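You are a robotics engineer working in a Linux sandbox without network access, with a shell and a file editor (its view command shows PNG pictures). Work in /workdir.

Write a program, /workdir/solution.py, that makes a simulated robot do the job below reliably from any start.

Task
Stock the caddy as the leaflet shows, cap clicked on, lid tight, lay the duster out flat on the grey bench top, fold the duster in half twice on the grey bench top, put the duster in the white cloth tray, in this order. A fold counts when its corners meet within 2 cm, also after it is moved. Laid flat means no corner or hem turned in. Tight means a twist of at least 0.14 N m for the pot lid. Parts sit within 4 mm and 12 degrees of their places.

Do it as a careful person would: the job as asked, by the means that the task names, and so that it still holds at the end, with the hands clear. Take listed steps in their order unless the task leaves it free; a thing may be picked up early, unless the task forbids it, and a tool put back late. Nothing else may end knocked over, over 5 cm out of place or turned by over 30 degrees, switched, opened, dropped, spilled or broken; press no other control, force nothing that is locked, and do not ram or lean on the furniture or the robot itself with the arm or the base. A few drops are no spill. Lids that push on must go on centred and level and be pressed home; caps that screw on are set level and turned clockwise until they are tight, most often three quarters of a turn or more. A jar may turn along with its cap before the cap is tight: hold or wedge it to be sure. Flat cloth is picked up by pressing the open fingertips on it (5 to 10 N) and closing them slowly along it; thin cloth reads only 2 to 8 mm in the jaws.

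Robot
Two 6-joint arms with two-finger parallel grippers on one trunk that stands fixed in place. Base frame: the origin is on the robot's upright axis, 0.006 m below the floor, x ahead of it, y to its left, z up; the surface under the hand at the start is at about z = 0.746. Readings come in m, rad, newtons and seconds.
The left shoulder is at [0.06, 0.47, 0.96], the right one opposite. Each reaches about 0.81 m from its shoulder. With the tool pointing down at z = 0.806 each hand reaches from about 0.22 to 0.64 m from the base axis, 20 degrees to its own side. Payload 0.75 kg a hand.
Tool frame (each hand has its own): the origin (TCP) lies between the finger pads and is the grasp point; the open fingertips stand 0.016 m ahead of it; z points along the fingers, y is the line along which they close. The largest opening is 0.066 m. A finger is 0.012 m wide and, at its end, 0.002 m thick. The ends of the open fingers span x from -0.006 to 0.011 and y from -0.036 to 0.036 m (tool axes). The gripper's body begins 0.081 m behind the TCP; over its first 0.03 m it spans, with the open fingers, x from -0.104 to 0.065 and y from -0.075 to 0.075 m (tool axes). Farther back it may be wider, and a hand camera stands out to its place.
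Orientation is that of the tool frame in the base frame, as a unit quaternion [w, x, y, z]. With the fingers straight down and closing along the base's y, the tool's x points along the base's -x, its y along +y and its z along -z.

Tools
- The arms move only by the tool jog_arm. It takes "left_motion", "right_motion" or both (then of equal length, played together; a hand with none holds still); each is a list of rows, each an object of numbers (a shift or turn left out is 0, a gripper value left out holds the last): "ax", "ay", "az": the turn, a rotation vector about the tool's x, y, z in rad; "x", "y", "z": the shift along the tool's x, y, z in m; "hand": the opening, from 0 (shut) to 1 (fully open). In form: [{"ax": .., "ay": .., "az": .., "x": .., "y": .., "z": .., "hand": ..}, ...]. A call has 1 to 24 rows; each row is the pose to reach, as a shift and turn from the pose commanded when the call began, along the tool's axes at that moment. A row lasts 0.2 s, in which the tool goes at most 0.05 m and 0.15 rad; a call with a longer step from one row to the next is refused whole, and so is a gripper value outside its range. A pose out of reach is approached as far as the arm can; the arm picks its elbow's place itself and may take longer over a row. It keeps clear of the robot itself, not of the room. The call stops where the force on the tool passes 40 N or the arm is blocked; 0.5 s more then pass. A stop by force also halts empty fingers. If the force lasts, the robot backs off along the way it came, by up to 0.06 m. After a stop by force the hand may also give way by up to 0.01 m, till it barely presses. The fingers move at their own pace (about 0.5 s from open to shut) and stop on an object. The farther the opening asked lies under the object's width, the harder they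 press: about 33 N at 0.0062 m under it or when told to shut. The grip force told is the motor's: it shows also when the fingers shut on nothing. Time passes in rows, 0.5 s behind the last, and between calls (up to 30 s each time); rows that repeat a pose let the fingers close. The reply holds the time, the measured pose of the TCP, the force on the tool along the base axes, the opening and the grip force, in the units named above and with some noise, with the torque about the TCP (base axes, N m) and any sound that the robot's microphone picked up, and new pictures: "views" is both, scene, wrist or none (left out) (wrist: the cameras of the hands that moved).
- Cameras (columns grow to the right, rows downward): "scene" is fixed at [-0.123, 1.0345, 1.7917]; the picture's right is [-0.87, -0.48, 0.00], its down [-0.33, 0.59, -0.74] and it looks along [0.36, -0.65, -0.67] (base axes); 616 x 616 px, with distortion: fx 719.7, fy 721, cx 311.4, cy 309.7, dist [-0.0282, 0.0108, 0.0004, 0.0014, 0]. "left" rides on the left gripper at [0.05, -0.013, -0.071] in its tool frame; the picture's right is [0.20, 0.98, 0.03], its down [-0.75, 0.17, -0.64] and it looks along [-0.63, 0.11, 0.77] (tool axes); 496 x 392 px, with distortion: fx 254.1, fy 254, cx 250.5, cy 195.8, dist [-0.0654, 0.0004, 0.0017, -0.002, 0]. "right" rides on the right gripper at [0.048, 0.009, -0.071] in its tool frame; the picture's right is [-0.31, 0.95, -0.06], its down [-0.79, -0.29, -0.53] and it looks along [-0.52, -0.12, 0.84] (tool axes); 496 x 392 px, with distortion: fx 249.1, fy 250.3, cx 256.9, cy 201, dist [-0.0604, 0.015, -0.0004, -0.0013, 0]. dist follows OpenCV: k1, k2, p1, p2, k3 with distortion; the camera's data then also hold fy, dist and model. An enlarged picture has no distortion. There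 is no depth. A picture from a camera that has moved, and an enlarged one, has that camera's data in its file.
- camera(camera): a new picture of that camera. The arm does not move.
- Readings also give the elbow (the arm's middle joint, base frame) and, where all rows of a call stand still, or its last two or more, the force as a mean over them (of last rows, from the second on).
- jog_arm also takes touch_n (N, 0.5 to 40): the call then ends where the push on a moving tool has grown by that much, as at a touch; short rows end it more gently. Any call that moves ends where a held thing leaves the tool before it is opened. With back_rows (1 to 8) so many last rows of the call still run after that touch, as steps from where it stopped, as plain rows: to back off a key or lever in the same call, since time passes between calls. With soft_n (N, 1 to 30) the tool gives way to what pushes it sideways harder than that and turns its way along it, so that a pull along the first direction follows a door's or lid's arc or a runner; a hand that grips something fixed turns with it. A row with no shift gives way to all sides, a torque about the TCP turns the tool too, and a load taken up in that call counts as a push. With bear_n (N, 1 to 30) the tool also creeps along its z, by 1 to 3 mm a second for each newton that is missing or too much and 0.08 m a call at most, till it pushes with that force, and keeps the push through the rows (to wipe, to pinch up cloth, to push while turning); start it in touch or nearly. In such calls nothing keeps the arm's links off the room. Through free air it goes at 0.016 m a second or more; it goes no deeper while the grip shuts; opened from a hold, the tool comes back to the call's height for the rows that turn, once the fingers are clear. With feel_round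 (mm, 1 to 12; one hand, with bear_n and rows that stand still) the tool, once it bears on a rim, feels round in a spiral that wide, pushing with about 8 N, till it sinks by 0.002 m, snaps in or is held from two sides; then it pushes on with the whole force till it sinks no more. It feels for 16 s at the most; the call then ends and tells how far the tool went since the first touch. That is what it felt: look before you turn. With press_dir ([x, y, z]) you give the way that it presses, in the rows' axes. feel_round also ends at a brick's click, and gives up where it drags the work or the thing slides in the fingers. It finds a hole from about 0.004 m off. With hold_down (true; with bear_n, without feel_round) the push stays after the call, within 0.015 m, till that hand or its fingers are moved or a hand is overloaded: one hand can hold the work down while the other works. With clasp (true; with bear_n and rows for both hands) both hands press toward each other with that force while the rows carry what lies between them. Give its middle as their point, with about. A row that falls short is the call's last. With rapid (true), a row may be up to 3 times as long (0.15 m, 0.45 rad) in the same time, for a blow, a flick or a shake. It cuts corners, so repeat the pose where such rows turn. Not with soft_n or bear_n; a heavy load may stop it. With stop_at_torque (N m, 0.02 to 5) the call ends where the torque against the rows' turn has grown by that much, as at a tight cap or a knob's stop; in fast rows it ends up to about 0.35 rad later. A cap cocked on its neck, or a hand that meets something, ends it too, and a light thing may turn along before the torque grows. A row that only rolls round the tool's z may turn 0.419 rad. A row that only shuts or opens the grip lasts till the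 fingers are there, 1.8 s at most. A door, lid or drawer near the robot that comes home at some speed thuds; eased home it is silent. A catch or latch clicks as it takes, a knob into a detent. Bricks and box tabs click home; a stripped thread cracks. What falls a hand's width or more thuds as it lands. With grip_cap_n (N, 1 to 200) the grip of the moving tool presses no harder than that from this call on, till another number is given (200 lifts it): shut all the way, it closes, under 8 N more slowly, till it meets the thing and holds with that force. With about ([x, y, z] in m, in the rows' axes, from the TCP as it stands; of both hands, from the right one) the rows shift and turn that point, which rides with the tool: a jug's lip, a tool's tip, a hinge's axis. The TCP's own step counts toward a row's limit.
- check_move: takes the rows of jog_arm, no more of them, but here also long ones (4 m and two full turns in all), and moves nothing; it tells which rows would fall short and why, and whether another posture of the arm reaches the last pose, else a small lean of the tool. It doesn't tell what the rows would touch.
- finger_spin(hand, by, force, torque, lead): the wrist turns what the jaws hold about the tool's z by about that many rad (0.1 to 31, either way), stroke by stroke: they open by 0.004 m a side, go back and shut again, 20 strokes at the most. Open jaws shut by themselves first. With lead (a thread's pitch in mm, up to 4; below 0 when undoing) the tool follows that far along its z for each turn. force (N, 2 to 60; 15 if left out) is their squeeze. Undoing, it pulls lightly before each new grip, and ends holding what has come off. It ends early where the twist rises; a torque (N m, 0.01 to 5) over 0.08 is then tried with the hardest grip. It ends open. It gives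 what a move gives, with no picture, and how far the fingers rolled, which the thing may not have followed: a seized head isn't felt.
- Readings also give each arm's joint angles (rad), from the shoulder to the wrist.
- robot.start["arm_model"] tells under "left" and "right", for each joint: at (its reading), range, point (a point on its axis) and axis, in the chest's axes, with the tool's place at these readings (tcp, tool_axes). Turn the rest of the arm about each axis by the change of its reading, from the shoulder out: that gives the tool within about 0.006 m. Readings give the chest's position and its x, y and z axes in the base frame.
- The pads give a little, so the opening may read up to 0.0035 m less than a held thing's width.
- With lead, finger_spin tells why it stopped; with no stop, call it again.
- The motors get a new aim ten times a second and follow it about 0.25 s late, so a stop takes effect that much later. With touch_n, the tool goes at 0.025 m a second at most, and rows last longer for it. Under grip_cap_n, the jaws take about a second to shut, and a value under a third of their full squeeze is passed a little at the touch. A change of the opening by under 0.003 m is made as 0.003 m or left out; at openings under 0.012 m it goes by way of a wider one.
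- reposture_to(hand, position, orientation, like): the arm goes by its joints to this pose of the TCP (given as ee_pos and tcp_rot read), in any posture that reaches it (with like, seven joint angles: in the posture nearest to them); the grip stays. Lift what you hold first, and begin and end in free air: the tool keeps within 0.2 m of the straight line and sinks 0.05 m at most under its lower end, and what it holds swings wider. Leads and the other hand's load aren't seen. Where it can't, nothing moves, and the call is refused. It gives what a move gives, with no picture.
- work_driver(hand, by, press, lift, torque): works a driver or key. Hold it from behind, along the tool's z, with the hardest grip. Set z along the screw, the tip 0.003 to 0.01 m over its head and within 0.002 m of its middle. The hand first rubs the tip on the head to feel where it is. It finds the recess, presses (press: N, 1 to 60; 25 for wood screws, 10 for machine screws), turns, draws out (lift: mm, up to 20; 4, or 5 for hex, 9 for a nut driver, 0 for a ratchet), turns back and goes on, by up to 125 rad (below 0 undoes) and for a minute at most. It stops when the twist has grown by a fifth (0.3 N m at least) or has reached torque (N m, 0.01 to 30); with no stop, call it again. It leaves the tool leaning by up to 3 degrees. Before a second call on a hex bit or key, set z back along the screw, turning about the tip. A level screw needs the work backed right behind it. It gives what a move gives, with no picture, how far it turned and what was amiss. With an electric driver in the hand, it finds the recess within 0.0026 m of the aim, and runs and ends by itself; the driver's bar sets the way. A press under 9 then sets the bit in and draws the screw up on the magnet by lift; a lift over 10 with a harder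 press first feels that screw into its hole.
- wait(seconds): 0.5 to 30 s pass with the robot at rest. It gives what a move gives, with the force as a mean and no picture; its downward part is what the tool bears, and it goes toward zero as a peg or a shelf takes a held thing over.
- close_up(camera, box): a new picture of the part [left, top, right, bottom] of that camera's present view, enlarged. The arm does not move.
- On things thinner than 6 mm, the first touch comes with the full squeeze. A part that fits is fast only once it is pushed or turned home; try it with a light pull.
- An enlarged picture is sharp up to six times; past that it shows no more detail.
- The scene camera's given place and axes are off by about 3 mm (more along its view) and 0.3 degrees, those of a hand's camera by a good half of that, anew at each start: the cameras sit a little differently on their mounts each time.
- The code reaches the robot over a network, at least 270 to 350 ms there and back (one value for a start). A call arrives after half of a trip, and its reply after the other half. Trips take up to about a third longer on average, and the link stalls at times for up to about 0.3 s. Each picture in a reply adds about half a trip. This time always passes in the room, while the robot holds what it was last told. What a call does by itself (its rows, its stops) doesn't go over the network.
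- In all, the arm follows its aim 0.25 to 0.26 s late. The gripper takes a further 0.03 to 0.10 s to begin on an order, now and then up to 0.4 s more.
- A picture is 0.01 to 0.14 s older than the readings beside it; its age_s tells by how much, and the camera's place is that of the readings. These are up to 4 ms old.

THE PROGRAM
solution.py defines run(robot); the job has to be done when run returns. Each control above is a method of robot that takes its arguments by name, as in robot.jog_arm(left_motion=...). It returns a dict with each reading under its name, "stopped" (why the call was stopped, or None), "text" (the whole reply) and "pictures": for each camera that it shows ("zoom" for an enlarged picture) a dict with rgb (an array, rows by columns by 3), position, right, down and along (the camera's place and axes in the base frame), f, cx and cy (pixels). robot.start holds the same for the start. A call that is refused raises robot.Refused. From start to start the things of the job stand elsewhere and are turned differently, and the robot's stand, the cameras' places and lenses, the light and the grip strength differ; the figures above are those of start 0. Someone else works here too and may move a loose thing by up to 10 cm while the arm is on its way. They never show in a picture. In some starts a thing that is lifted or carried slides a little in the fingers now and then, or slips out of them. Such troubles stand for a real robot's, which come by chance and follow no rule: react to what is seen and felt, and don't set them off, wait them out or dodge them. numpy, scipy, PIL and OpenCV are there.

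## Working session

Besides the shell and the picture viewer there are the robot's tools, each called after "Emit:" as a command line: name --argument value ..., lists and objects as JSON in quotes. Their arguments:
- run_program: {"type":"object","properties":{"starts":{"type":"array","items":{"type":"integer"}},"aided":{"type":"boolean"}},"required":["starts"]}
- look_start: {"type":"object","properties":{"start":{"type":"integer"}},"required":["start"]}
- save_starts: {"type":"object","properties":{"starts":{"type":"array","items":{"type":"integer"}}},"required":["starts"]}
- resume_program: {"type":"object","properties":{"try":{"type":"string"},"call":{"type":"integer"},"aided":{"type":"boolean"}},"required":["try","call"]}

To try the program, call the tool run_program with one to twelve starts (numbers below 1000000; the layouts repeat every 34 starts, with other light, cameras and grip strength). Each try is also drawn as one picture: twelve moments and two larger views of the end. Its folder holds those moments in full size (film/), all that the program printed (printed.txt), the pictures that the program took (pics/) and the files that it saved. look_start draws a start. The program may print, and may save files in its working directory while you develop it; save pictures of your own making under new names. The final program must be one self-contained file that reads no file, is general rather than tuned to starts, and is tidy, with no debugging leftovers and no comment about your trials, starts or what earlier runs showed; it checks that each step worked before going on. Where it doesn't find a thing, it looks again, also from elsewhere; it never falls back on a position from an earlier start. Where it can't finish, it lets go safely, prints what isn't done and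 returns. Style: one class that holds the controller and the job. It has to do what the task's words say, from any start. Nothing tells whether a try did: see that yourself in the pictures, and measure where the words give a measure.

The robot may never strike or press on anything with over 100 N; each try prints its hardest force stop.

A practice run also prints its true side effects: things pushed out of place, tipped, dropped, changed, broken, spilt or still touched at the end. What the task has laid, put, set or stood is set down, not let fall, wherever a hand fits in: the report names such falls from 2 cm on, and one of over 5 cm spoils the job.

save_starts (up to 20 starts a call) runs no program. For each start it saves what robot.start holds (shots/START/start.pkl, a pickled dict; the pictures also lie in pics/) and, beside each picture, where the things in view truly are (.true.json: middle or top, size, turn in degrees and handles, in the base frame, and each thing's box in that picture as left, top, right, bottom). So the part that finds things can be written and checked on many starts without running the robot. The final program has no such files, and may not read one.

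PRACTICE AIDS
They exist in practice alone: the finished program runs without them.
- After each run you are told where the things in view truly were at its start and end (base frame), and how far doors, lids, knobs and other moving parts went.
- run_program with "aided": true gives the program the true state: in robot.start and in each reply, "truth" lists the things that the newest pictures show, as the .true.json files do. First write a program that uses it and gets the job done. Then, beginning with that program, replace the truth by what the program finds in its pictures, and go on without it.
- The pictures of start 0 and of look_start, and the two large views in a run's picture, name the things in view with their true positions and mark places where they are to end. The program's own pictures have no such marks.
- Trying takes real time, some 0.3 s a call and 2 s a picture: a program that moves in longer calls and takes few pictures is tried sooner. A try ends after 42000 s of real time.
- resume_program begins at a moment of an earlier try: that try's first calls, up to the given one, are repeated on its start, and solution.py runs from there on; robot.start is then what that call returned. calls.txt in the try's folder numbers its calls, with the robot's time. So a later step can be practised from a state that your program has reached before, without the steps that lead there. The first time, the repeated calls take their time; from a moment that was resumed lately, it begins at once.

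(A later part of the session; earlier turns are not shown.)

```bash
cd /workdir && cat src/40_look.py && sed -n 1,75p src/50_find.py
```

```text
    # ------------------------------------------------------------ cameras

    def camera_frame(self, camera):
        return self.scene_frame if camera == "scene" else self.tool(camera) @ self.mount[camera]

    def wide_pixels(self, camera, points, frame=None):
        """Where points show in a camera's plain picture."""
        wide = self.wide[camera]
        seen = carry(inverse(self.camera_frame(camera) if frame is None else frame), points)
        slopes = np.clip(seen[:, :2] / np.maximum(seen[:, 2:], 1e-3), -1.5, 1.5)
        slopes *= 1 + wide.get("dist", [0.0])[0] * (slopes ** 2).sum(1, keepdims=True)
        return slopes * wide["f"] + [wide["cx"], wide["cy"]]

    def look(self, camera, points=None, margin=6):
        """A new view of a camera: all of it, or enlarged on some points."""
        if points is None:
            picture = self.call("camera", camera=camera)["pictures"][camera]
        else:
            size = np.array(self.wide[camera]["rgb"].shape[1::-1])
            pixels = np.clip(self.wide_pixels(camera, points), 0, size)
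            half = np.clip(np.ptp(pixels, axis=0) / 2 + margin, size / 12, size / 2 - 1)
            middle = np.clip((pixels.min(0) + pixels.max(0)) / 2, half, size - 1 - half)
            box = [int(value) for value in np.r_[middle - half, middle + half]]
            picture = self.call("close_up", camera=camera, box=box)["pictures"]["zoom"]
        grey = self.grey[camera, points is not None]
        if camera == "scene":
            return make_view(picture, self.scene_frame, grey)
        tool = camera_pose(picture) @ inverse(self.told_mount[camera])
        self.q[camera] = self.sharpen(camera, self.q[camera], tool)
        return make_view(picture, self.camera_frame(camera), grey)

    def balance(self, camera, centre):
        """Correct the white balance of a camera's plain and enlarged pictures by the bench round a place."""
        spots = level_grid(centre, 0.22, 0.008).reshape(-1, 3)
        for enlarged in (False, True):
            view = self.look(camera, spots if enlarged else None)
            colours = sample(view["image"], project(view, spots))
            value = colours.mean(1)
            plain = (value > 0.4) & (np.ptp(colours, axis=1) < 0.35 * value)
            if plain.sum() > 60:
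                self.grey[camera, enlarged] *= np.percentile(colours[plain], 60, axis=0)

    def gaze(self, hand):
        """The direction, in tool axes, in which the hand's camera sees past the fingers."""
        tips = unit(TIP * UP - self.mount[hand][:3, 3])
        return about_y(0.2) @ unit(tips * [1, 0, 1])

    def viewing_pose(self, hand, target, rotation, distance):
        return pose(rotation, target - rotation @ (self.gaze(hand) * distance + self.mount[hand][:3, 3]))

    def arm_spine(self, hand, q):
        """Points along an arm, with the radius that it has there."""
        elbow, tool = arm_frames(hand, q + self.zero[hand])
        wrist, body = carry(tool, [[0, 0, -HAND_LENGTH], [-0.02, 0, -0.1]])
        links = [(SHOULDER[hand] - 0.12 * UP, elbow, 0.06), (elbow, wrist, 0.055), (wrist, body, 0.09),
                 (body, tool[:3, 3], 0.045)]
        return np.vstack([np.c_[np.linspace(a, b, 7), np.full(7, radius)] for a, b, radius in links])

    def hidden(self, hand, q, points):
        """The share of some points that an arm would hide from the scene camera."""
        spine = self.arm_spine(hand, q)
        gaps = segment_gap(spine[:, None, :3], self.scene_frame[:3, 3], np.asarray(points)[None])
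        return (gaps < spine[:, 3:]).any(0).mean()

    def resting_posture(self, hand, points=None, away_from=None):
        """A raised posture near the present one that hides little and leaves room for the other arm."""
        options = []
        for inward, reach in itertools.product(np.arange(-1.75, 0.6, 0.25), (0.22, 0.34, 0.46)):
            way = SENSE[hand] * inward
            q = backward(hand, pose(pointing_down(way), SHOULDER[hand] + reach * heading(way) + 0.11 * UP))
            cost = 0.02 * np.abs(q - self.q[hand])[:3].sum()
            if points is not None:
                cost += self.hidden(hand, q, points)
            if away_from is not None:
                spine = self.arm_spine(hand, q)
                cost += 20 * max(0.0, 0.2 - (length(spine[:, None, :3] - away_from).min(1) - spine[:, 3]).min())
            options.append((cost, q))
        return min(options, key=lambda option: option[0])[1]

    # ------------------------------------------------------------ calibration

    def caddy_corners(self, frame=None, margin=0.0):
        frame = self.place["caddy"] if frame is None else frame
        return carry(frame, box_corners(np.array(CADDY_SIZE) + [2 * margin, 2 * margin, 0]))

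    @staticmethod
    def caddy_fits(view, frame, share, least=0.1):
        """Whether the share of the caddy's outline that was found is most of what shows of it."""
        points = carry(frame, np.vstack([edge[0] for edge in caddy_outline(None)]))
        blue = cv2.dilate(tint(view, "blue"), np.ones((5, 5)))
        return share > max(least, 0.6 * (sample(blue, project(view, points)) > 0.4).mean())

    def search_caddy(self):
        """The caddy's pose as the scene camera sees it, with the fit's information, or None."""
        view = self.look("scene")
        grid = level_grid(np.array([0.45, 0.0, self.level + CADDY_SIZE[2]]), 0.9, 0.004)[:, 90:-90]
        chart = sample(np.minimum(tint(view, "blue"), 1), project(view, grid))
        tried, found = [], []
        for _, top in match_pattern(chart, grid, caddy_pattern, 0.125, np.arange(72) * np.pi / 36):
            guess = shifted(top, -CADDY_SIZE[2] * UP)
            if any(np.abs(self.caddy_corners(guess) - corners).max() < 0.05 for corners in tried):
                continue
            tried.append(self.caddy_corners(guess))
            view = self.look("scene", self.caddy_corners(guess, 0.015))
            frame, shares, information = align_caddy(view, guess)
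            self.note('search_caddy', shares, self.caddy_fits(view, frame, shares[0]), frame[:3, 3])  #D
            if shares[0] > 0.55 - 0.04 * len(self.seated) and self.caddy_fits(view, frame, shares[0]) and frame[2, 2] > 0.98:
                found.append((shares[0], frame, information))
            if len(tried) == 4 or shares[0] > 0.8:
                break
        return max(found, key=lambda entry: entry[0])[1:] if found else None

    def move_caddy(self, frame):
        self.place["caddy"] = pose(about_z(bearing(frame[:, 0])), flat(frame[:3, 3]) + self.level * UP)
        for name in self.seated:
            self.place[name] = self.seat(name)

    def refind_caddy(self):
        """Look for the caddy again; gives how far it has moved."""
        before = self.caddy_corners()
        for margin in (0.08, 0.02, 0.16):
            self.park(np.vstack([before, self.caddy_corners(margin=margin)]))
            found = self.search_caddy()
            if found:
                self.move_caddy(found[0])
                view = self.look("scene", self.caddy_corners(margin=0.015))
                self.move_caddy(fit_pose([view], caddy_outline, self.place["caddy"], [0, 0, 0.05, 0.01, 0.01, 0],
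                                         (0.008, 0.004, 0.002, 0.001))[0])
                return length(self.caddy_corners() - before).max()
        raise RuntimeError("the caddy was not found")

    def find_caddy(self):
        """Find the caddy, and level the scene camera and take the bench's height by it."""
        middle = np.array([0.45, 0.1, self.level])
        area = level_grid(middle, 0.5, 0.05)[:, 6:-5].reshape(-1, 3)
        for points in (area, area[area[:, 1] > 0.2], area[area[:, 1] < 0.2]):
            self.park(points)
            self.balance("scene", middle)
            found = self.search_caddy()
            if found:
                break
        else:
            raise RuntimeError("the caddy was not found")
        seen, information = inverse(self.scene_frame) @ found[0], found[1]
        told = camera_pose(self.wide["scene"])
        root = np.linalg.cholesky(information).T

        def unpack(x):
            return told @ nudge(x[:6]), pose(about_z(bearing(found[0][:, 0]) + x[6]), found[0][:3, 3] + x[7:])

        def misfit(x):
            camera, caddy = unpack(x)
            return np.r_[root @ six_of(inverse(camera @ seen) @ caddy), x[:3] / 0.004, x[3:6] / 0.003]

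        self.scene_frame, self.place["caddy"] = unpack(least_squares(misfit, np.zeros(10), x_scale=0.003).x)
        self.level = self.place["caddy"][2, 3]
        self.stocker = self.nearer_hand(self.place["caddy"][:3, 3])

    def find_bench(self):
        view = self.look("scene")
        grid = level_grid(np.array([0.55, 0.0, self.level]), 1.1, 0.01)
        pixels = project(view, grid)
        pale = np.maximum(tint(view, "grey"), ramp(view["hsv"][..., 2], 0.7, 0.9)).astype(np.float32)
        chart = (sample(pale, pixels) - 0.5) * in_picture(view, pixels, 6)
        allowed = (np.abs(grid[..., 0] - 0.55) < 0.25) & (np.abs(grid[..., 1]) < 0.6)
        self.bench = match_pattern(chart, grid, bench_pattern, 0.75, np.arange(-2.5, -0.6, 0.025), allowed)[0][1]

    def bench_margin(self, spots):
        """How far places lie inside the bench's edges."""
        x, y, _ = np.moveaxis(carry(inverse(self.bench), spots), -1, 0)
        return np.minimum(-outside_box(x, y, BENCH_SIZE) - 0.01, spots[..., 0] - PLATFORM_EDGE - 0.04)

    def calibration_postures(self, hand, count):
        """Raised postures, as unlike each other as can be, from which the hand sees the caddy."""
        random = np.random.default_rng(0)
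        target = carry(self.place["caddy"], CADDY_SIZE[2] * UP)
        way, far = bearing(target - SHOULDER[hand]), length(flat(target - SHOULDER[hand]))
        blocker = self.arm_spine(OTHER[hand], self.q[OTHER[hand]])
        options = []
        for _ in range(2500):
            rotation = pointing_down(way + random.uniform(-1.7, 1.7), random.uniform(0, 1.2),
                                     way + random.uniform(-2.2, 2.2))
            tool = self.viewing_pose(hand, target, rotation, random.uniform(0.3, max(0.5, far - 0.2)))
            q = self.posture(hand, tool)
            eye = carry(tool, self.mount[hand][:3, 3])
            if (joint_room(q) > 0.12 and abs(q[3]) < 1.3 and abs(q[5]) < 1.9 and unit(eye - target)[2] > 0.42
                    and self.clearance(hand, q) > 0.07 and tool[2, 3] > self.level + 0.21
                    and (segment_gap(blocker[:, :3], eye, target) > blocker[:, 3] + 0.05).all()):
                options.append(q)
        if len(options) < count:
            return []
        options = np.array(options)
        spread = options * [2.0, 2.0, 1.5, 1.0, 1.5, 0.8]
        chosen = [length(options - self.q[hand]).argmin()]
        while len(chosen) < count:
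            chosen.append(length(spread[:, None] - spread[chosen]).min(1).argmax())
        tour = [chosen.pop(0)]
        while chosen:
            tour.append(chosen.pop(np.abs(options[chosen] - options[tour[-1]]).max(1).argmin()))
        return options[tour]

    def calibrate(self, hand):
        """Find how an arm stands, where its joints' zeros lie and how its camera sits."""
        mount, sightings = self.told_mount[hand], []
        spread = np.array([0.005, 0.005, 0.02, 0.008, 0.008, 0.004, 0.008, 0.008, 0.05, 0.04, 0.05,
                           0.002, 0.002, 0.002, 0.0015, 0.0015, 0.002])

        def adopt(x):
            x = x * spread
            self.stand[hand] = shifted(hinge(turn(x[:3]), SHOULDER[hand]), x[3:6])
            self.zero[hand], self.mount[hand] = np.r_[0.0, x[6:11]], mount @ nudge(x[11:])

        def misfit(x):
            adopt(x)
            return np.concatenate([root @ six_of(inverse(self.tool(hand, q) @ self.mount[hand] @ seen) @ caddy)
                                   for q, seen, root, caddy in sightings] + [x])

        x = np.zeros(len(spread))
        adopt(x)
        for q in self.calibration_postures(hand, 7):
            self.travel(hand, q)
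            if len(sightings) < 2:
                self.balance(hand, self.place["caddy"][:3, 3] - 0.1 * EX)
            view = self.look(hand, self.caddy_corners(), 14 if len(sightings) > 1 else 34)
            frame, shares, information = align_caddy(view, self.place["caddy"])
            self.note('calib', hand, shares, (frame - self.place["caddy"])[:3, 3] * 1000)  #D
            if shares[0] > 0.55:
                doubt = np.linalg.inv(information) + np.diag([5e-4] * 3 + [2e-4] * 3) ** 2
                sightings.append((self.q[hand], inverse(view["frame"]) @ frame,
                                  np.linalg.cholesky(np.linalg.inv(doubt)).T, self.place["caddy"]))
                x = least_squares(misfit, x, loss="soft_l1", f_scale=3.0, max_nfev=12).x
                adopt(x)
        self.note('calibrated', hand, len(sightings), np.degrees(self.zero[hand]), x, np.abs(misfit(x)[:-17]).max(initial=0))  #D
        return len(sightings) >= 4

    # ------------------------------------------------------------ finding things

    def work_area(self, cell):
        spots = level_grid(np.array([0.48, 0.0, self.level]), 0.85, cell).reshape(-1, 3)
        reach = np.min([length(flat(spots - SHOULDER[hand])) for hand in HANDS], 0)
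        return spots[(reach < 0.86) & (spots[:, 0] > 0.1)]

    def extent(self, name, frame=None, margin=0.0):
        """The corners of a box round a thing."""
        frame = self.place[name] if frame is None else frame
        if name == "leaflet":
            return carry(frame, box_corners((LEAFLET_WIDTH + 2 * margin, 0.146 + 2 * margin, 0.27)) + [0, 0.073, 0])
        size = BOXES[name] if name in BOXES else (2 * RADIUS[name], 2 * RADIUS[name], HEIGHT[name])
        return carry(frame, box_corners(np.array(size) + [2 * margin, 2 * margin, 0]))

    def on_leaflet(self, view, points):
        """Whether points show against the leaflet, whose prints look like the things."""
        if "leaflet" not in self.place:
            return np.zeros(len(points), bool)
        local = inverse(self.place["leaflet"])
        eye, points = carry(local, view["eye"]), carry(local, points)
        normal = np.cross(EX, unit(LEAFLET_RISE))
        hits = eye + (points - eye) * (eye @ normal / np.maximum((eye - points) @ normal, 1e-6))[:, None]
        return (np.abs(hits[:, 0]) < LEAFLET_WIDTH / 2) & (hits[:, 2] > 0) & (points @ normal < 0.01)

    def guesses(self, name, view, centres):
        """Likely poses of a thing that stands on the bench."""
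        outline = outline_of(name)
        if name == "leaflet":
            probe = np.array([0.03, -0.13, 0.06])
        else:
            probe = self.extent(name, np.eye(4))[0, 2] * (0.32 if name in ("can", "oil") else 1.0) * UP
            centres = centres[~self.on_leaflet(view, centres + probe) & (self.bench_margin(centres) > 0)]
            if name in BOXES and "duster" in self.place:
                centres = centres[length(centres - self.place["duster"][:3, 3]) > 0.13]
        colour = cv2.dilate(tint(view, outline(EX + UP)[0][2]), np.ones((3, 3) if name in BANDS else (25, 25)))
        front = RADIUS[name] * unit(flat(view["eye"] - centres)) if name in ("can", "oil") else 0.0
        centres = centres[sample(colour, project(view, centres + probe + front)) > 0.15]
        if name == "oil":
            unlike_cap = cv2.erode(np.maximum(view["hsv"][..., 2] - 0.3, 2 * view["hsv"][..., 1:].prod(-1)), np.ones((3, 3)))
            centres = centres[sample(unlike_cap, project(view, centres + 0.078 * UP)) < 0.3]
        if not len(centres):
            return []
        if name in BANDS:
            return likely_poses(view, outline, centres, [0.0], 0.003)
        if name == "leaflet":
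            return likely_poses(view, outline, centres, np.arange(-2.5, -0.6, 0.1), 0.008)
        size = BOXES[name]
        grid = level_grid(centres.mean(0) + 0.8 * probe, np.abs(centres - centres.mean(0)).max() + size[0], 0.005)
        chart = sample(np.minimum(tint(view, outline(UP)[0][2]), 1), project(view, grid))
        chart *= ~self.on_leaflet(view, grid.reshape(-1, 3)).reshape(chart.shape)
        allowed, found = np.zeros(chart.shape, bool), []
        allowed[tuple(np.round((centres - grid[0, 0])[:, 1::-1] / 0.005).astype(int).T)] = True
        for _ in range(3):
            score, top = match_pattern(chart, grid, lambda x, y: slab_pattern(x, y, size), 0.7 * max(size) + 0.02,
                                       np.arange(0, np.pi, 0.1), allowed)[0]
            found.append((score, shifted(top, -0.8 * probe)))
            chart *= length(grid - top[:3, 3]) > 0.7 * max(size)
        return found

    def confirm(self, name, camera, guess, doubt=0.02):
        """Look closely where a thing is thought to stand; gives how well it fits, and its pose."""
        view = self.look(camera, self.extent(name, guess, doubt))
        found = self.guesses(name, view, level_grid(guess[:3, 3], doubt, 0.002 if name in BANDS else 0.005).reshape(-1, 3))
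        if not found:
            return 0.0, guess
        small = name in BANDS
        frame, shares, _ = fit_pose([view], outline_of(name), found[0][1], [0, 0, 0.1 * (not small), 0.01, 0.01, 0],
                                    (0.004, 0.002, 0.001) if small else (0.012, 0.007, 0.004))
        self.note('confirm', name, camera, found[0][0], shares[0], frame[:3, 3] * 1000, np.degrees(bearing(frame[:, 0])), self.miss(name, frame))  #D
        self.draw(view, outline_of(name), frame, name)  #D
        return (shares[0] if small else found[0][0]), frame

    def search_duster(self, view):
```

```bash
cd /workdir && python dev/show.py rim_of rim_corners rim_box ring_depth ring_area even_ring tint level_grid sample project in_picture; cat tmp/x6.py; cat dev/util.py; cat tmp/cl.py tmp/g.sh tmp/n.sh; ls runs | tail -50 | tr '\n' ' '
```

```text
def rim_of(share, grid):
    """The rim of the largest patch in a map of a level grid, if it is large enough for the duster."""
    mask = (cv2.GaussianBlur(share, (0, 0), 1) > 0.5).astype(np.uint8)
    mask = cv2.morphologyEx(cv2.morphologyEx(mask, cv2.MORPH_CLOSE, np.ones((5, 5))), cv2.MORPH_OPEN, np.ones((3, 3)))
    contour = max(cv2.findContours(mask, cv2.RETR_EXTERNAL, cv2.CHAIN_APPROX_NONE)[0], key=cv2.contourArea, default=None)
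    if contour is None or cv2.contourArea(contour) < 3000:
        return None
    return even_ring(ndimage.gaussian_filter1d(grid[contour[:, 0, 1], contour[:, 0, 0]], 1, axis=0, mode="wrap"))
def rim_corners(rim):
    """The corners of a cloth's rim: tip, the ways of the rim before and after it, how square it is."""
    def spot(offset):
        return np.roll(rim, -offset, 0)

    def opening(before, after):
        return np.arctan2(np.cross(after, before)[:, 2], (after * before).sum(1)) % (2 * np.pi)

    sharp = opening(spot(-9) - rim, spot(9) - rim) + opening(spot(-20) - rim, spot(20) - rim)
    before, after = unit(spot(-32) - spot(-4)), unit(spot(32) - spot(4))
    crooked = np.max([length(np.cross(spot(way * offset) - spot(way * 4), side))
                      for way, side in ((-1, before), (1, after)) for offset in range(0, 32, 4)], 0)
    square = np.exp(-((opening(before, after) - np.pi / 2) / 0.35) ** 2 - (crooked / 0.007) ** 2)
    tips = np.flatnonzero((sharp == ndimage.minimum_filter1d(sharp, 25, mode="wrap")) & (sharp < 5.2))
    return [(rim[i], before[i], after[i], square[i]) for i in tips]
def rim_box(rim):
    """The four-sided figure whose sides run along most of a rim, anticlockwise, a long side first."""
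    box = np.c_[cv2.boxPoints(cv2.minAreaRect(rim[:, :2].astype(np.float32))), np.full(4, rim[0, 2])]
    box = box[::1 if ring_area(box) > 0 else -1]
    nearest = segment_gap(rim[:, None], box, np.roll(box, -1, 0)).argmin(1)
    lines = []
    for side in range(4):
        points = np.vstack([rim[nearest == side], box[side], box[(side + 1) % 4]])
        dx, dy, x, y = cv2.fitLine(1000 * points[:, :2].astype(np.float32), cv2.DIST_HUBER, 0, 0.01, 0.001).ravel()
        lines.append([dy, -dx, (dx * y - dy * x) / 1000])
    meets = np.cross(np.roll(lines, 1, 0), lines)
    box[:, :2] = meets[:, :2] / meets[:, 2:]
    return np.roll(box, int(length(box[1] - box[0]) < length(box[2] - box[1])), 0)
def ring_depth(ring, points):
    """How far points lie inside a closed line."""
    return np.array([cv2.pointPolygonTest(ring[:, :2].astype(np.float32), point[:2].tolist(), True) for point in points])
def ring_area(ring):
    return np.cross(ring, np.roll(ring, -1, 0))[:, 2].sum() / 2
def even_ring(ring, step=0.002):
    """A closed line, anticlockwise and with its points at even steps."""
    ring = np.vstack([ring, ring[:1]])[::1 if ring_area(ring) > 0 else -1]
    run = np.r_[0, np.cumsum(length(np.diff(ring, axis=0)))]
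    return np.stack([np.interp(np.arange(0, run[-1], step), run, column) for column in ring.T], -1)
def tint(view, colour):
    """How well each pixel fits a colour, from 0 to 1."""
    if colour not in view:
        hue, saturation, value = cv2.split(view["hsv"])
        if colour == "black":
            share = ramp(value, 0.48, 0.34) * ramp(saturation * value, 0.14, 0.08)
        elif colour == "light":
            share = 2 * np.clip(value * (1 - saturation) - 0.8, 0, 1)
        elif colour == "grey":
            share = ramp(value, 0.45, 0.62) * ramp(saturation, 0.2, 0.1)
        elif colour == "slate":
            share = ramp(value, 0.08, 0.16) * ramp(value, 1.25, 1.05) * ramp(saturation, 0.3, 0.15)
        else:
            middle, spread, least = HUES[colour]
            saturation = saturation + 0.3 * np.maximum(value - 1.5, 0)
            share = (ramp(np.abs((hue - middle + 180) % 360 - 180), spread + 4, spread - 4)
                     * ramp(saturation, least - 0.07, least + 0.07) * ramp(saturation * value, 0.03, 0.08))
            if colour == "blue":
                share = share * saturation * value
                strong = share[share > 0.15]
                share = np.minimum(share / (np.percentile(strong, 80) if strong.size > 30 else 1.0), 1.2)
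        view[colour] = share.astype(np.float32)
    return view[colour]
def level_grid(centre, half, cell):
    """Points on a level square; the first index runs along y, the second along x."""
    steps = np.arange(-round(half / cell), round(half / cell) + 1) * cell
    x, y = np.meshgrid(steps, steps)
    return np.stack([x, y, 0 * x], -1) + centre
def sample(image, pixels):
    """The image at an array of pixel positions; 0 outside of it."""
    count = pixels.size // 2
    table = np.resize(np.clip(pixels, -9, 9999).astype(np.float32), (count // 256 + 1, 256, 2))
    values = cv2.remap(image, table, None, cv2.INTER_LINEAR).reshape(-1, *image.shape[2:])
    return values[:count].reshape(pixels.shape[:-1] + image.shape[2:])
def project(view, points):
    seen = (np.asarray(points) - view["eye"]) @ view["frame"][:3, :3] @ view["lens"].T
    return seen[..., :2] / np.maximum(seen[..., 2:], 1e-6)
def in_picture(view, pixels, margin=2):
    return ((pixels >= margin) & (pixels < view["size"] - margin)).all(-1)
STATE='/workdir/runs/085_start4/state_472_seen.pkl'
def experiment(j):
    rim=j.see_duster();box=rim_box(rim);gaps=length(box[:,None]-rim);i=gaps.min(1).argmax();c=box[i];m=rim[gaps[i].argmin()];n=unit(c-m);d=length(c-m)
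    j.note(box,c,m,n,d,j.bench)
    e=j.bench[:3,1]*-np.sign(j.bench[0,1]);edge=j.bench[:3,3]+e*BENCH_SIZE[1]/2
    spot=m-(d+.022)*n
    f=pose(about_z(bearing(n)),spot);g=spot+((edge-spot)@e-.012)*e+.07*np.cross(UP,e)*np.sign(np.cross(n,e)[2]);g=pose(about_z(bearing(e)),g)
    h='right';st={h:j.stance(h,spot,np.cross(UP,n),[g@inverse(f)])[1]}
    j.take_aim(st,rim);j.touch_down(st,.035)
    def go(a,b): j.press([{h:between(a,b,p)@inverse(f)@st[h]} for p in np.r_[0,0,j.eased(length((a-b)[:3,3])/.01)]],.035,3.)
    go(f,g);j.snap('out',g[:3,3],(.15,.15,.05));j.peek(h)
    a=g
    for far in (.02,.035,.05,.09):
        b=shifted(g,-far*e);go(a,b);a=b;j.peek(h)
    j.sweep([j.raised({h:j.tips(h)},.07)],touching=False)
    j.see_duster()
import sys,glob,json,pickle;sys.path[:0]=['/workdir/dev','/workdir/tmp']
from lib import *
from mont import mont
def views(run):
    """call number -> (view loader, log entry)"""
    run=sorted(glob.glob(f'/workdir/runs/{run}*'),key=len)[0];log=pickle.load(open(run+'/log.pkl','rb'))
    fs=sorted(glob.glob(run+'/pics/*.png'),key=lambda f:int(f.split('/')[-1].split('_')[0]));ls=[l for l in log if l['control'] in('camera','close_up')]
    fs=fs[len(fs)-len(ls):]
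    return {l['n']:(f,l) for f,l in zip(fs,ls)}
def load(e):
    f,l=e;p=json.load(open(f[:-3]+'json'));p['rgb']=cv2.imread(f)[...,::-1];return make_view(p,l['frame'],l['grey'])
def state(run,name=''):
    run=sorted(glob.glob(f'/workdir/runs/{run}*'),key=len)[0];f=sorted(glob.glob(f'{run}/state_*{name}.pkl'),key=lambda f:int(f.split('state_')[1].split('_')[0]))[-1]
    j=Dev.__new__(Dev);j.__dict__.update(pickle.load(open(f,'rb')));j.note=print;return j
def bgr(im): return (im*150).clip(0,255).astype(np.uint8)[...,::-1].copy()
def topdown(v,c,half=.25,cell=.001): return bgr(sample(v['image'],project(v,level_grid(np.array(c),half,cell)[::-1,::-1].transpose(1,0,2))))
"""cl.py COLS W RUNGLOB... : the cloth charts of some runs, one run per row"""
from dev.util import *
import os
cols,w=int(sys.argv[1]),int(sys.argv[2]);ims=[]
for g in sys.argv[3:]:
  for r in sorted(glob.glob('runs/'+g)):
    L=[cv2.resize(cv2.imread(f),(w,w),interpolation=cv2.INTER_AREA) for f in sorted(glob.glob(r+'/fit_*_cloth.jpg'),key=lambda f:int(f.split('fit_')[1].split('_')[0]))[:int(os.environ.get('N',99))]]
    while len(L)%cols:L.append(np.zeros((w,w,3),np.uint8))
    ims+=L
mont(ims,'tmp/o.png',cols)
#!/bin/bash
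# g.sh RUN... : notes and SNAP pictures
A=""; for r in "$@"; do d=$(basename runs/${r}*); grep -v 'MARK\| aim ' runs/$d/notes.txt | cut -c1-220; N=$(grep ' SNAP \| cloth ' runs/$d/notes.txt | tail -n +2 | sed 's/^\[\([0-9]*\) [0-9.]*\] cloth.*/f\1/; s/^\[\([0-9]*\).*/\1/' | tr '\n' ','); A="$A $d:${N%,}"; done; python tmp/show.py ${C:-4} ${W:-400} $A
#!/bin/bash
# usage: n.sh RUNGLOB 'regex' [width]
for d in /workdir/runs/$1; do echo "== $(basename $d)"; grep -E "$2" $d/notes.txt | sed -e "s/('vs truth', /(/" -e 's/  */ /g' | cut -c1-${3:-170}; done
055_start17 056_start17 057_start17 058_start17 059_start17 060_start17 061_start17 062_start17 063_start17 064_start17 065_start17 066_start17 067_start17 068_start17 069_start17 070_start17 071_start17 072_start17 073_start17 074_start17 075_start17 076_start17 077_start17 078_start17 079_start17 080_start17 081_start17 082_start17 083_start17 084_start17 085_start1 085_start11 085_start22 085_start23 085_start24 085_start25 085_start27 085_start3 085_start4 085_start7 085_start8 085_start9 086_start4 087_start17 088_start9 089_start43 089_start9 092_start145 092_start77 092_start9 
```

```bash
cd /workdir && N=6 python tmp/cl.py 6 330 085_start1 085_start3 085_start4 085_start7 085_start8 085_start9 && cp tmp/o.png tmp/o1.png && N=6 python tmp/cl.py 6 330 085_start11 085_start22 085_start23 085_start24 085_start25 085_start27; ls runs/085_start4 | grep state | tr '\n' ' '
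```

```text
state_276_tight.pkl state_383_stocked.pkl state_402_site.pkl state_405_seen.pkl state_416_seen.pkl state_425_seen.pkl state_447_seen.pkl state_472_seen.pkl state_495_seen.pkl state_520_seen.pkl state_545_seen.pkl state_569_seen.pkl state_593_seen.pkl state_59_cal.pkl state_619_seen.pkl state_648_seen.pkl state_673_seen.pkl state_697_seen.pkl state_726_seen.pkl state_751_seen.pkl state_775_seen.pkl state_800_seen.pkl state_824_seen.pkl state_856_seen.pkl state_887_seen.pkl 
```

View /workdir/tmp/o1.png

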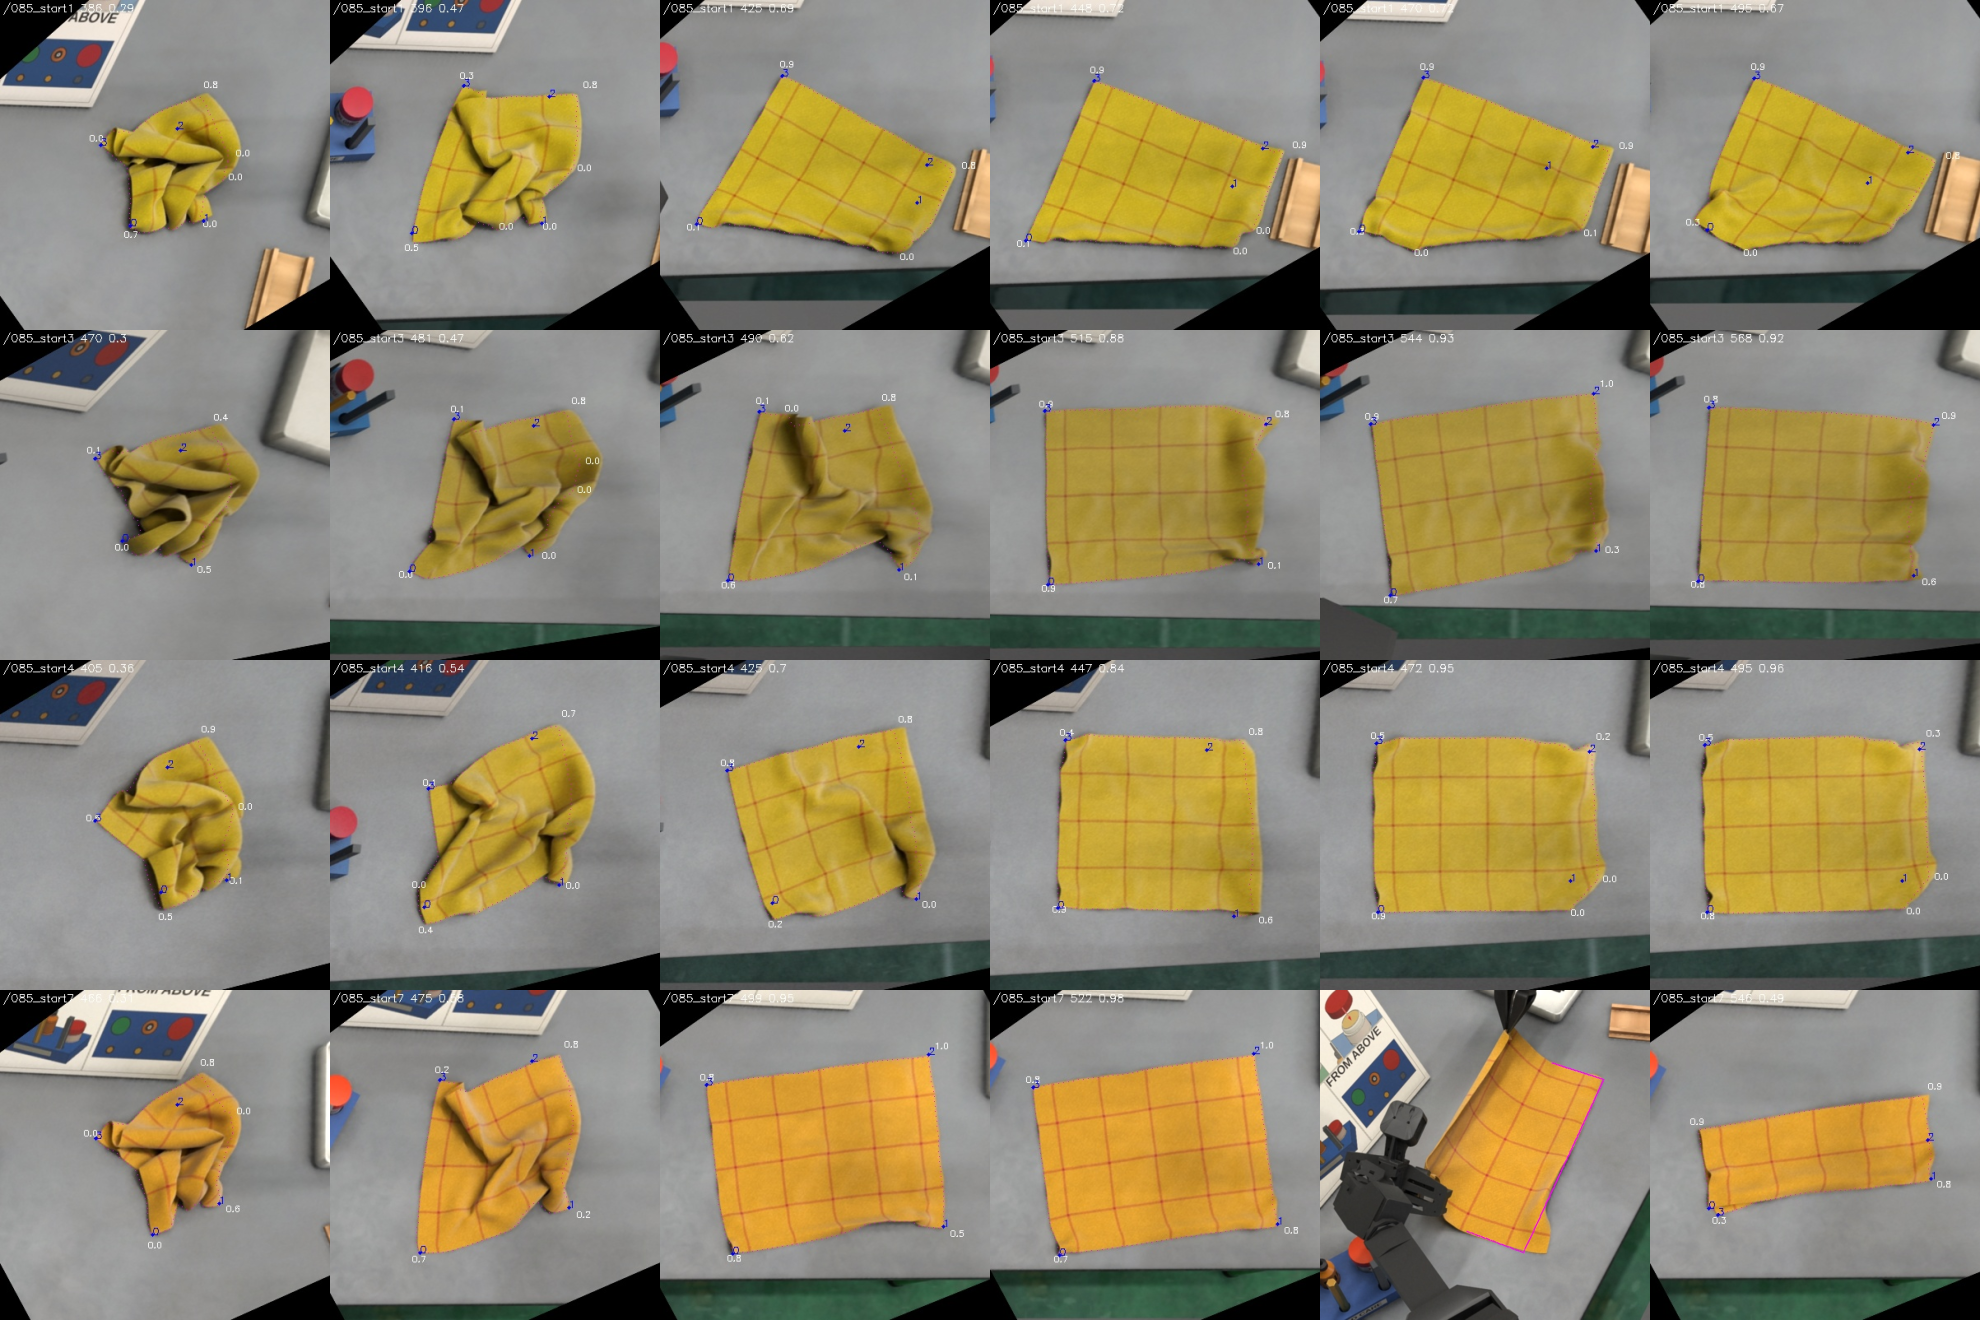

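View /workdir/tmp/o.png

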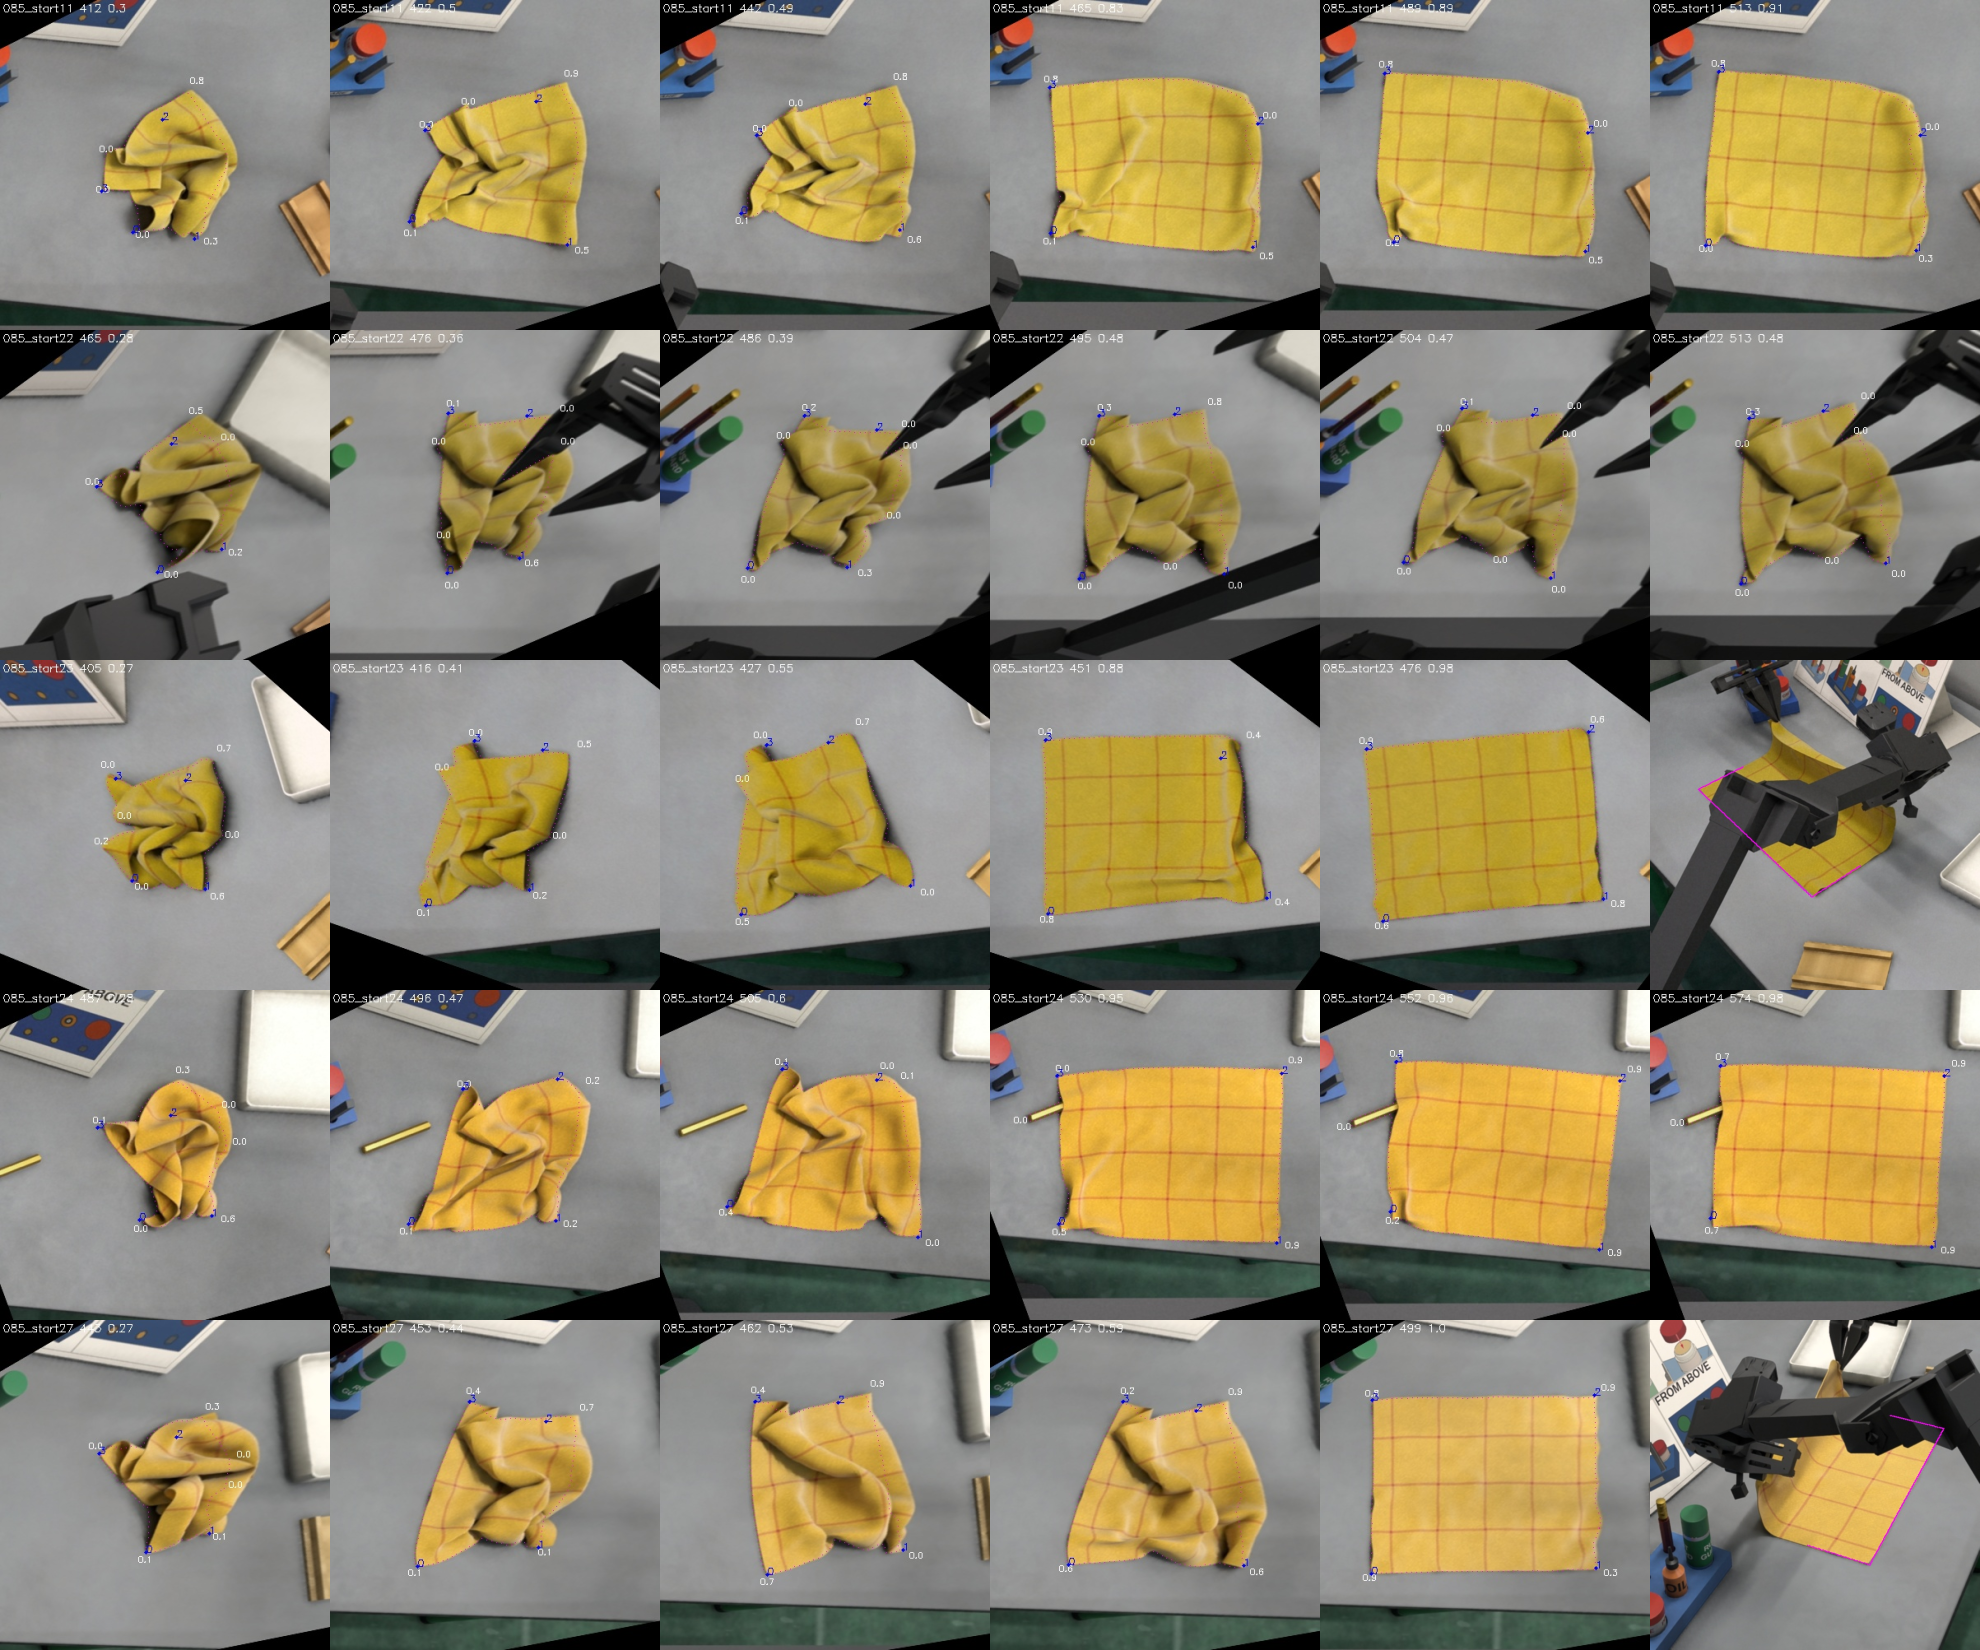

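```bash
cd /workdir && python dev/show.py outlook hover make_view fit_pose ease; cat > tmp/v1.py <<'E'
from dev.util import *
ims=[]
for r,ns in (('085_start4',(472,)),('085_start3',(515,)),('085_start23',(476,)),('085_start7',(522,546))):
    V_=views(r)
    for n in ns:
        ims.append(cv2.resize(bgr(load(V_[n])['image']),(496,392)))
V_=views('085_start7')
for n in V_:
    if 522<n<545 and V_[n][1]['args']['camera']!='scene': ims.append(cv2.resize(bgr(load(V_[n])['image']),(496,392)))
mont(ims,'tmp/o.png',4)
E
python tmp/v1.py; sed -n '/^\[52[0-9]/,/^\[56[0-9]/p' runs/085_start7/notes.txt | cut -c1-230
```

```text
    def outlook(self, hand, target, distance, yaw=0.0):
        """A posture from which a hand's camera sees a place as nearly from above as the arm allows, or None."""
        way = bearing(target - SHOULDER[hand])
        for lean in np.arange(0, 1.3, 0.1):
            q = self.posture(hand, self.viewing_pose(hand, target, pointing_down(way + yaw, lean, way),
                                                     distance * (1 + 0.4 * lean)))
            if joint_room(q) > 0.05 and self.clearance(hand, q) > 0.03:
                return q
        return None
    def hover(self, hand, target, distance, yaw=0.0):
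        q = self.outlook(hand, target, distance, yaw)
        if q is not None:
            self.travel(hand, q, OPENING)
        return q is not None
def make_view(picture, frame, grey):
    """A picture freed of distortion and scaled so that the bench is about (1, 1, 1)."""
    lens = np.array([[picture["f"], 0, picture["cx"]],
                     [0, picture.get("fy", picture["f"]), picture["cy"]], [0, 0, 1]])
    image = np.ascontiguousarray(picture["rgb"])
    if "dist" in picture:
        image = cv2.undistort(image, lens, np.array(picture["dist"], float))
    image = cv2.GaussianBlur((image / grey).astype(np.float32), (0, 0), 0.8)
    return {"frame": frame, "eye": frame[:3, 3], "lens": lens, "image": image,
            "hsv": cv2.cvtColor(image, cv2.COLOR_RGB2HSV), "size": np.array(image.shape[1::-1])}
def fit_pose(views, outline, start, spread, reaches, pivot=(0.0, 0.0, 0.0), noise=0.001):
    """Fit a thing's pose to its edges in some views.

    spread tells how far the pose may be from start: three turns about the pivot
    and three shifts, in the thing's own axes.  Gives the pose, for each view the
    share of the outline that was found, and the information matrix.
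    """
    six, spread = np.zeros(6), np.maximum(spread, 1e-6)
    to_pivot = pose(np.eye(3), pivot)
    frame, shares, information = start, [0.0] * len(views), np.eye(6)
    for reach in reaches:
        traces = []
        for index, view in enumerate(views):
            edges = outline(carry(inverse(frame), view["eye"]))
            if edges:
                traces.append((index, view, *trace_edges(view, frame, edges, reach)))
        for _ in range(4):
            information, pull = np.diag(spread ** -2.0), -six / spread ** 2
            for index, view, local, planes, weight in traces:
                error = ((carry(frame, local) - view["eye"]) * planes).sum(1)
                pixel = length(frame[:3, 3] - view["eye"]) / view["lens"][0, 0]
                shares[index] = np.mean((weight > 0.3) & (np.abs(error) < 0.0005 + 0.7 * pixel))
                weight = weight / (1 + (error / (0.3 * reach + 0.3 * pixel)) ** 2) ** 2 / noise ** 2
                normals = planes @ frame[:3, :3]
                rates = np.hstack([np.cross(local - pivot, normals), normals])
                information += rates.T @ (rates * weight[:, None])
                pull -= rates.T @ (weight * error)
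            six = six + np.linalg.solve(information, pull)
            frame = start @ to_pivot @ nudge(six) @ inverse(to_pivot)
    return frame, np.array(shares), information
    def ease(self, hand, tool, width, skip, load=None, rises=(0.02, 0.045, 0.075), least=0.0005):
        """How good a pose is that is reached from above: the more, the better; None if it won't do."""
        q = self.posture(hand, tool)
        if joint_room(q) < -0.07 or carry(tool, hand_points(width))[:, 2].min() < self.level - 0.003:
            return None
        way = [q] + [self.posture(hand, shifted(tool, rise * UP)) for rise in rises]
        room = min(map(joint_room, way))
        gap = min(self.clearance(hand, p, width, (*skip, "bench", "duster"), load) for p in way)
        if gap < least or room < -0.07 or np.abs(way[-1] - q).max() > 0.8:
            return None
        return (min(gap, 0.015) * 50 + min(room, 0.2) + 15 * min(room, 0.0) - 0.08 * (abs(q[3]) + abs(q[5]))
                - 2 * max(0.0, 0.95 - q[2]))
[522 944.7] cloth area 0.982 sides [354. 271. 354. 269.] dent 7 | (0.98, 10) [[285, 69, 2], [334, -276, 2], [604, -238, 1], [550, 110, 1]] 
[522 944.7] MARK seen real 1344 cpu 50
[522 944.7] hem 4.4268 -1.0 [0.29 0.07] 0.6773 [ 0.33 -0.27] 0.8227 [True, True]
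[524 950.2] aim left [-0.35 -0.1 ] 1.0
[525 950.2] aim right [0.7  0.62] 1.0
[529 958.8] pinch left 0.036 4.5 0.0026 [-3.4  4.8  1.9] [-0.04  0.76  2.31] [326.68  37.85] lean 0.0
[529 958.8] pinch right 0.036 4.5 0.0026 [ 2.8  2.1 -2.9] [1.42 0.62 3.15] [ 364.41 -228.99] lean 0.0
[530 958.8]    SNAP pinched [[319, 41, 0], [367, -244, 1], [600, -242, 1], [546, 107, 1]] [0.0026, 0.0026] [2, 3]
[535 969.1]    span 0.3053 [ 7.2 -7.5  1.1] [ 5.9  5.3 -0.8]
[536 969.1]    SNAP hanging [[474, 70, 296], [515, -225, 281], [529, -259, 56], [483, 86, 50]] [0.0026, 0.0026] [295, 294]
[539 977.1] cloth track [0.43] [ 2.78 13.42 -6.22] [[536, 75, 89], [575, -216, 74], [453, -266, 1], [354, 68, 1]]
[541 982.9]    SNAP down [[396, 62, 3], [445, -252, 1], [482, -265, 1], [375, 68, 1]] [0.0026, 0.0026] [4, 3]
[546 992.9] cloth area 0.483 sides [355. 137. 359. 126.] dent 11 | (0.49, 16) [[373, 87, 2], [419, -264, 1], [480, -259, 1], [362, 73, 1]] ('GAP', [17, 61, 354, 352, 362, 341])
[546 992.9] MARK seen real 1512 cpu 51
[546 992.9] folding place 0.0258 [ 0.47 -0.08] 0.0
[546 992.9] FAILED fold_duster () the duster is out of reach
[552 1000.1] cloth area 0.483 sides [355. 137. 360. 126.] dent 12 | (0.49, 16) [[373, 87, 2], [419, -264, 1], [480, -259, 1], [362, 73, 1]] ('GAP', [17, 61, 354, 352, 362, 341])
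[552 1000.1] MARK seen real 1518 cpu 53
[552 1000.1] folding place 0.0258 [ 0.47 -0.08] 0.0
[552 1000.1] FAILED fold_duster () the duster is out of reach
[557 1005.9] cloth area 0.483 sides [355. 137. 360. 126.] dent 11 | (0.49, 16) [[373, 87, 2], [419, -264, 1], [480, -259, 1], [362, 73, 1]] ('GAP', [17, 61, 354, 352, 362, 341])
[557 1005.9] MARK seen real 1524 cpu 54
[557 1005.9] folding place 0.0258 [ 0.47 -0.08] 0.0
[557 1005.9] FAILED fold_duster () the duster is out of reach
[557 1005.9] Traceback (most recent call last):
  File "solution.py", line 2675, in run
    try: experiment(job)
         ~~~~~~~~~~^^^^^
  File "solution.py", line 2694, in experiment
    j.achieve(j.fold_duster,tries=3);j.mark('folded');j.achieve(j.put_away,tries=2);j.mark('end')
    ~~~~~~~~~^^^^^^^^^^^^^^^^^^^^^^^
  File "solution.py", line 2543, in achieve
    raise RuntimeError(trouble)
RuntimeError: the duster is out of reach
```

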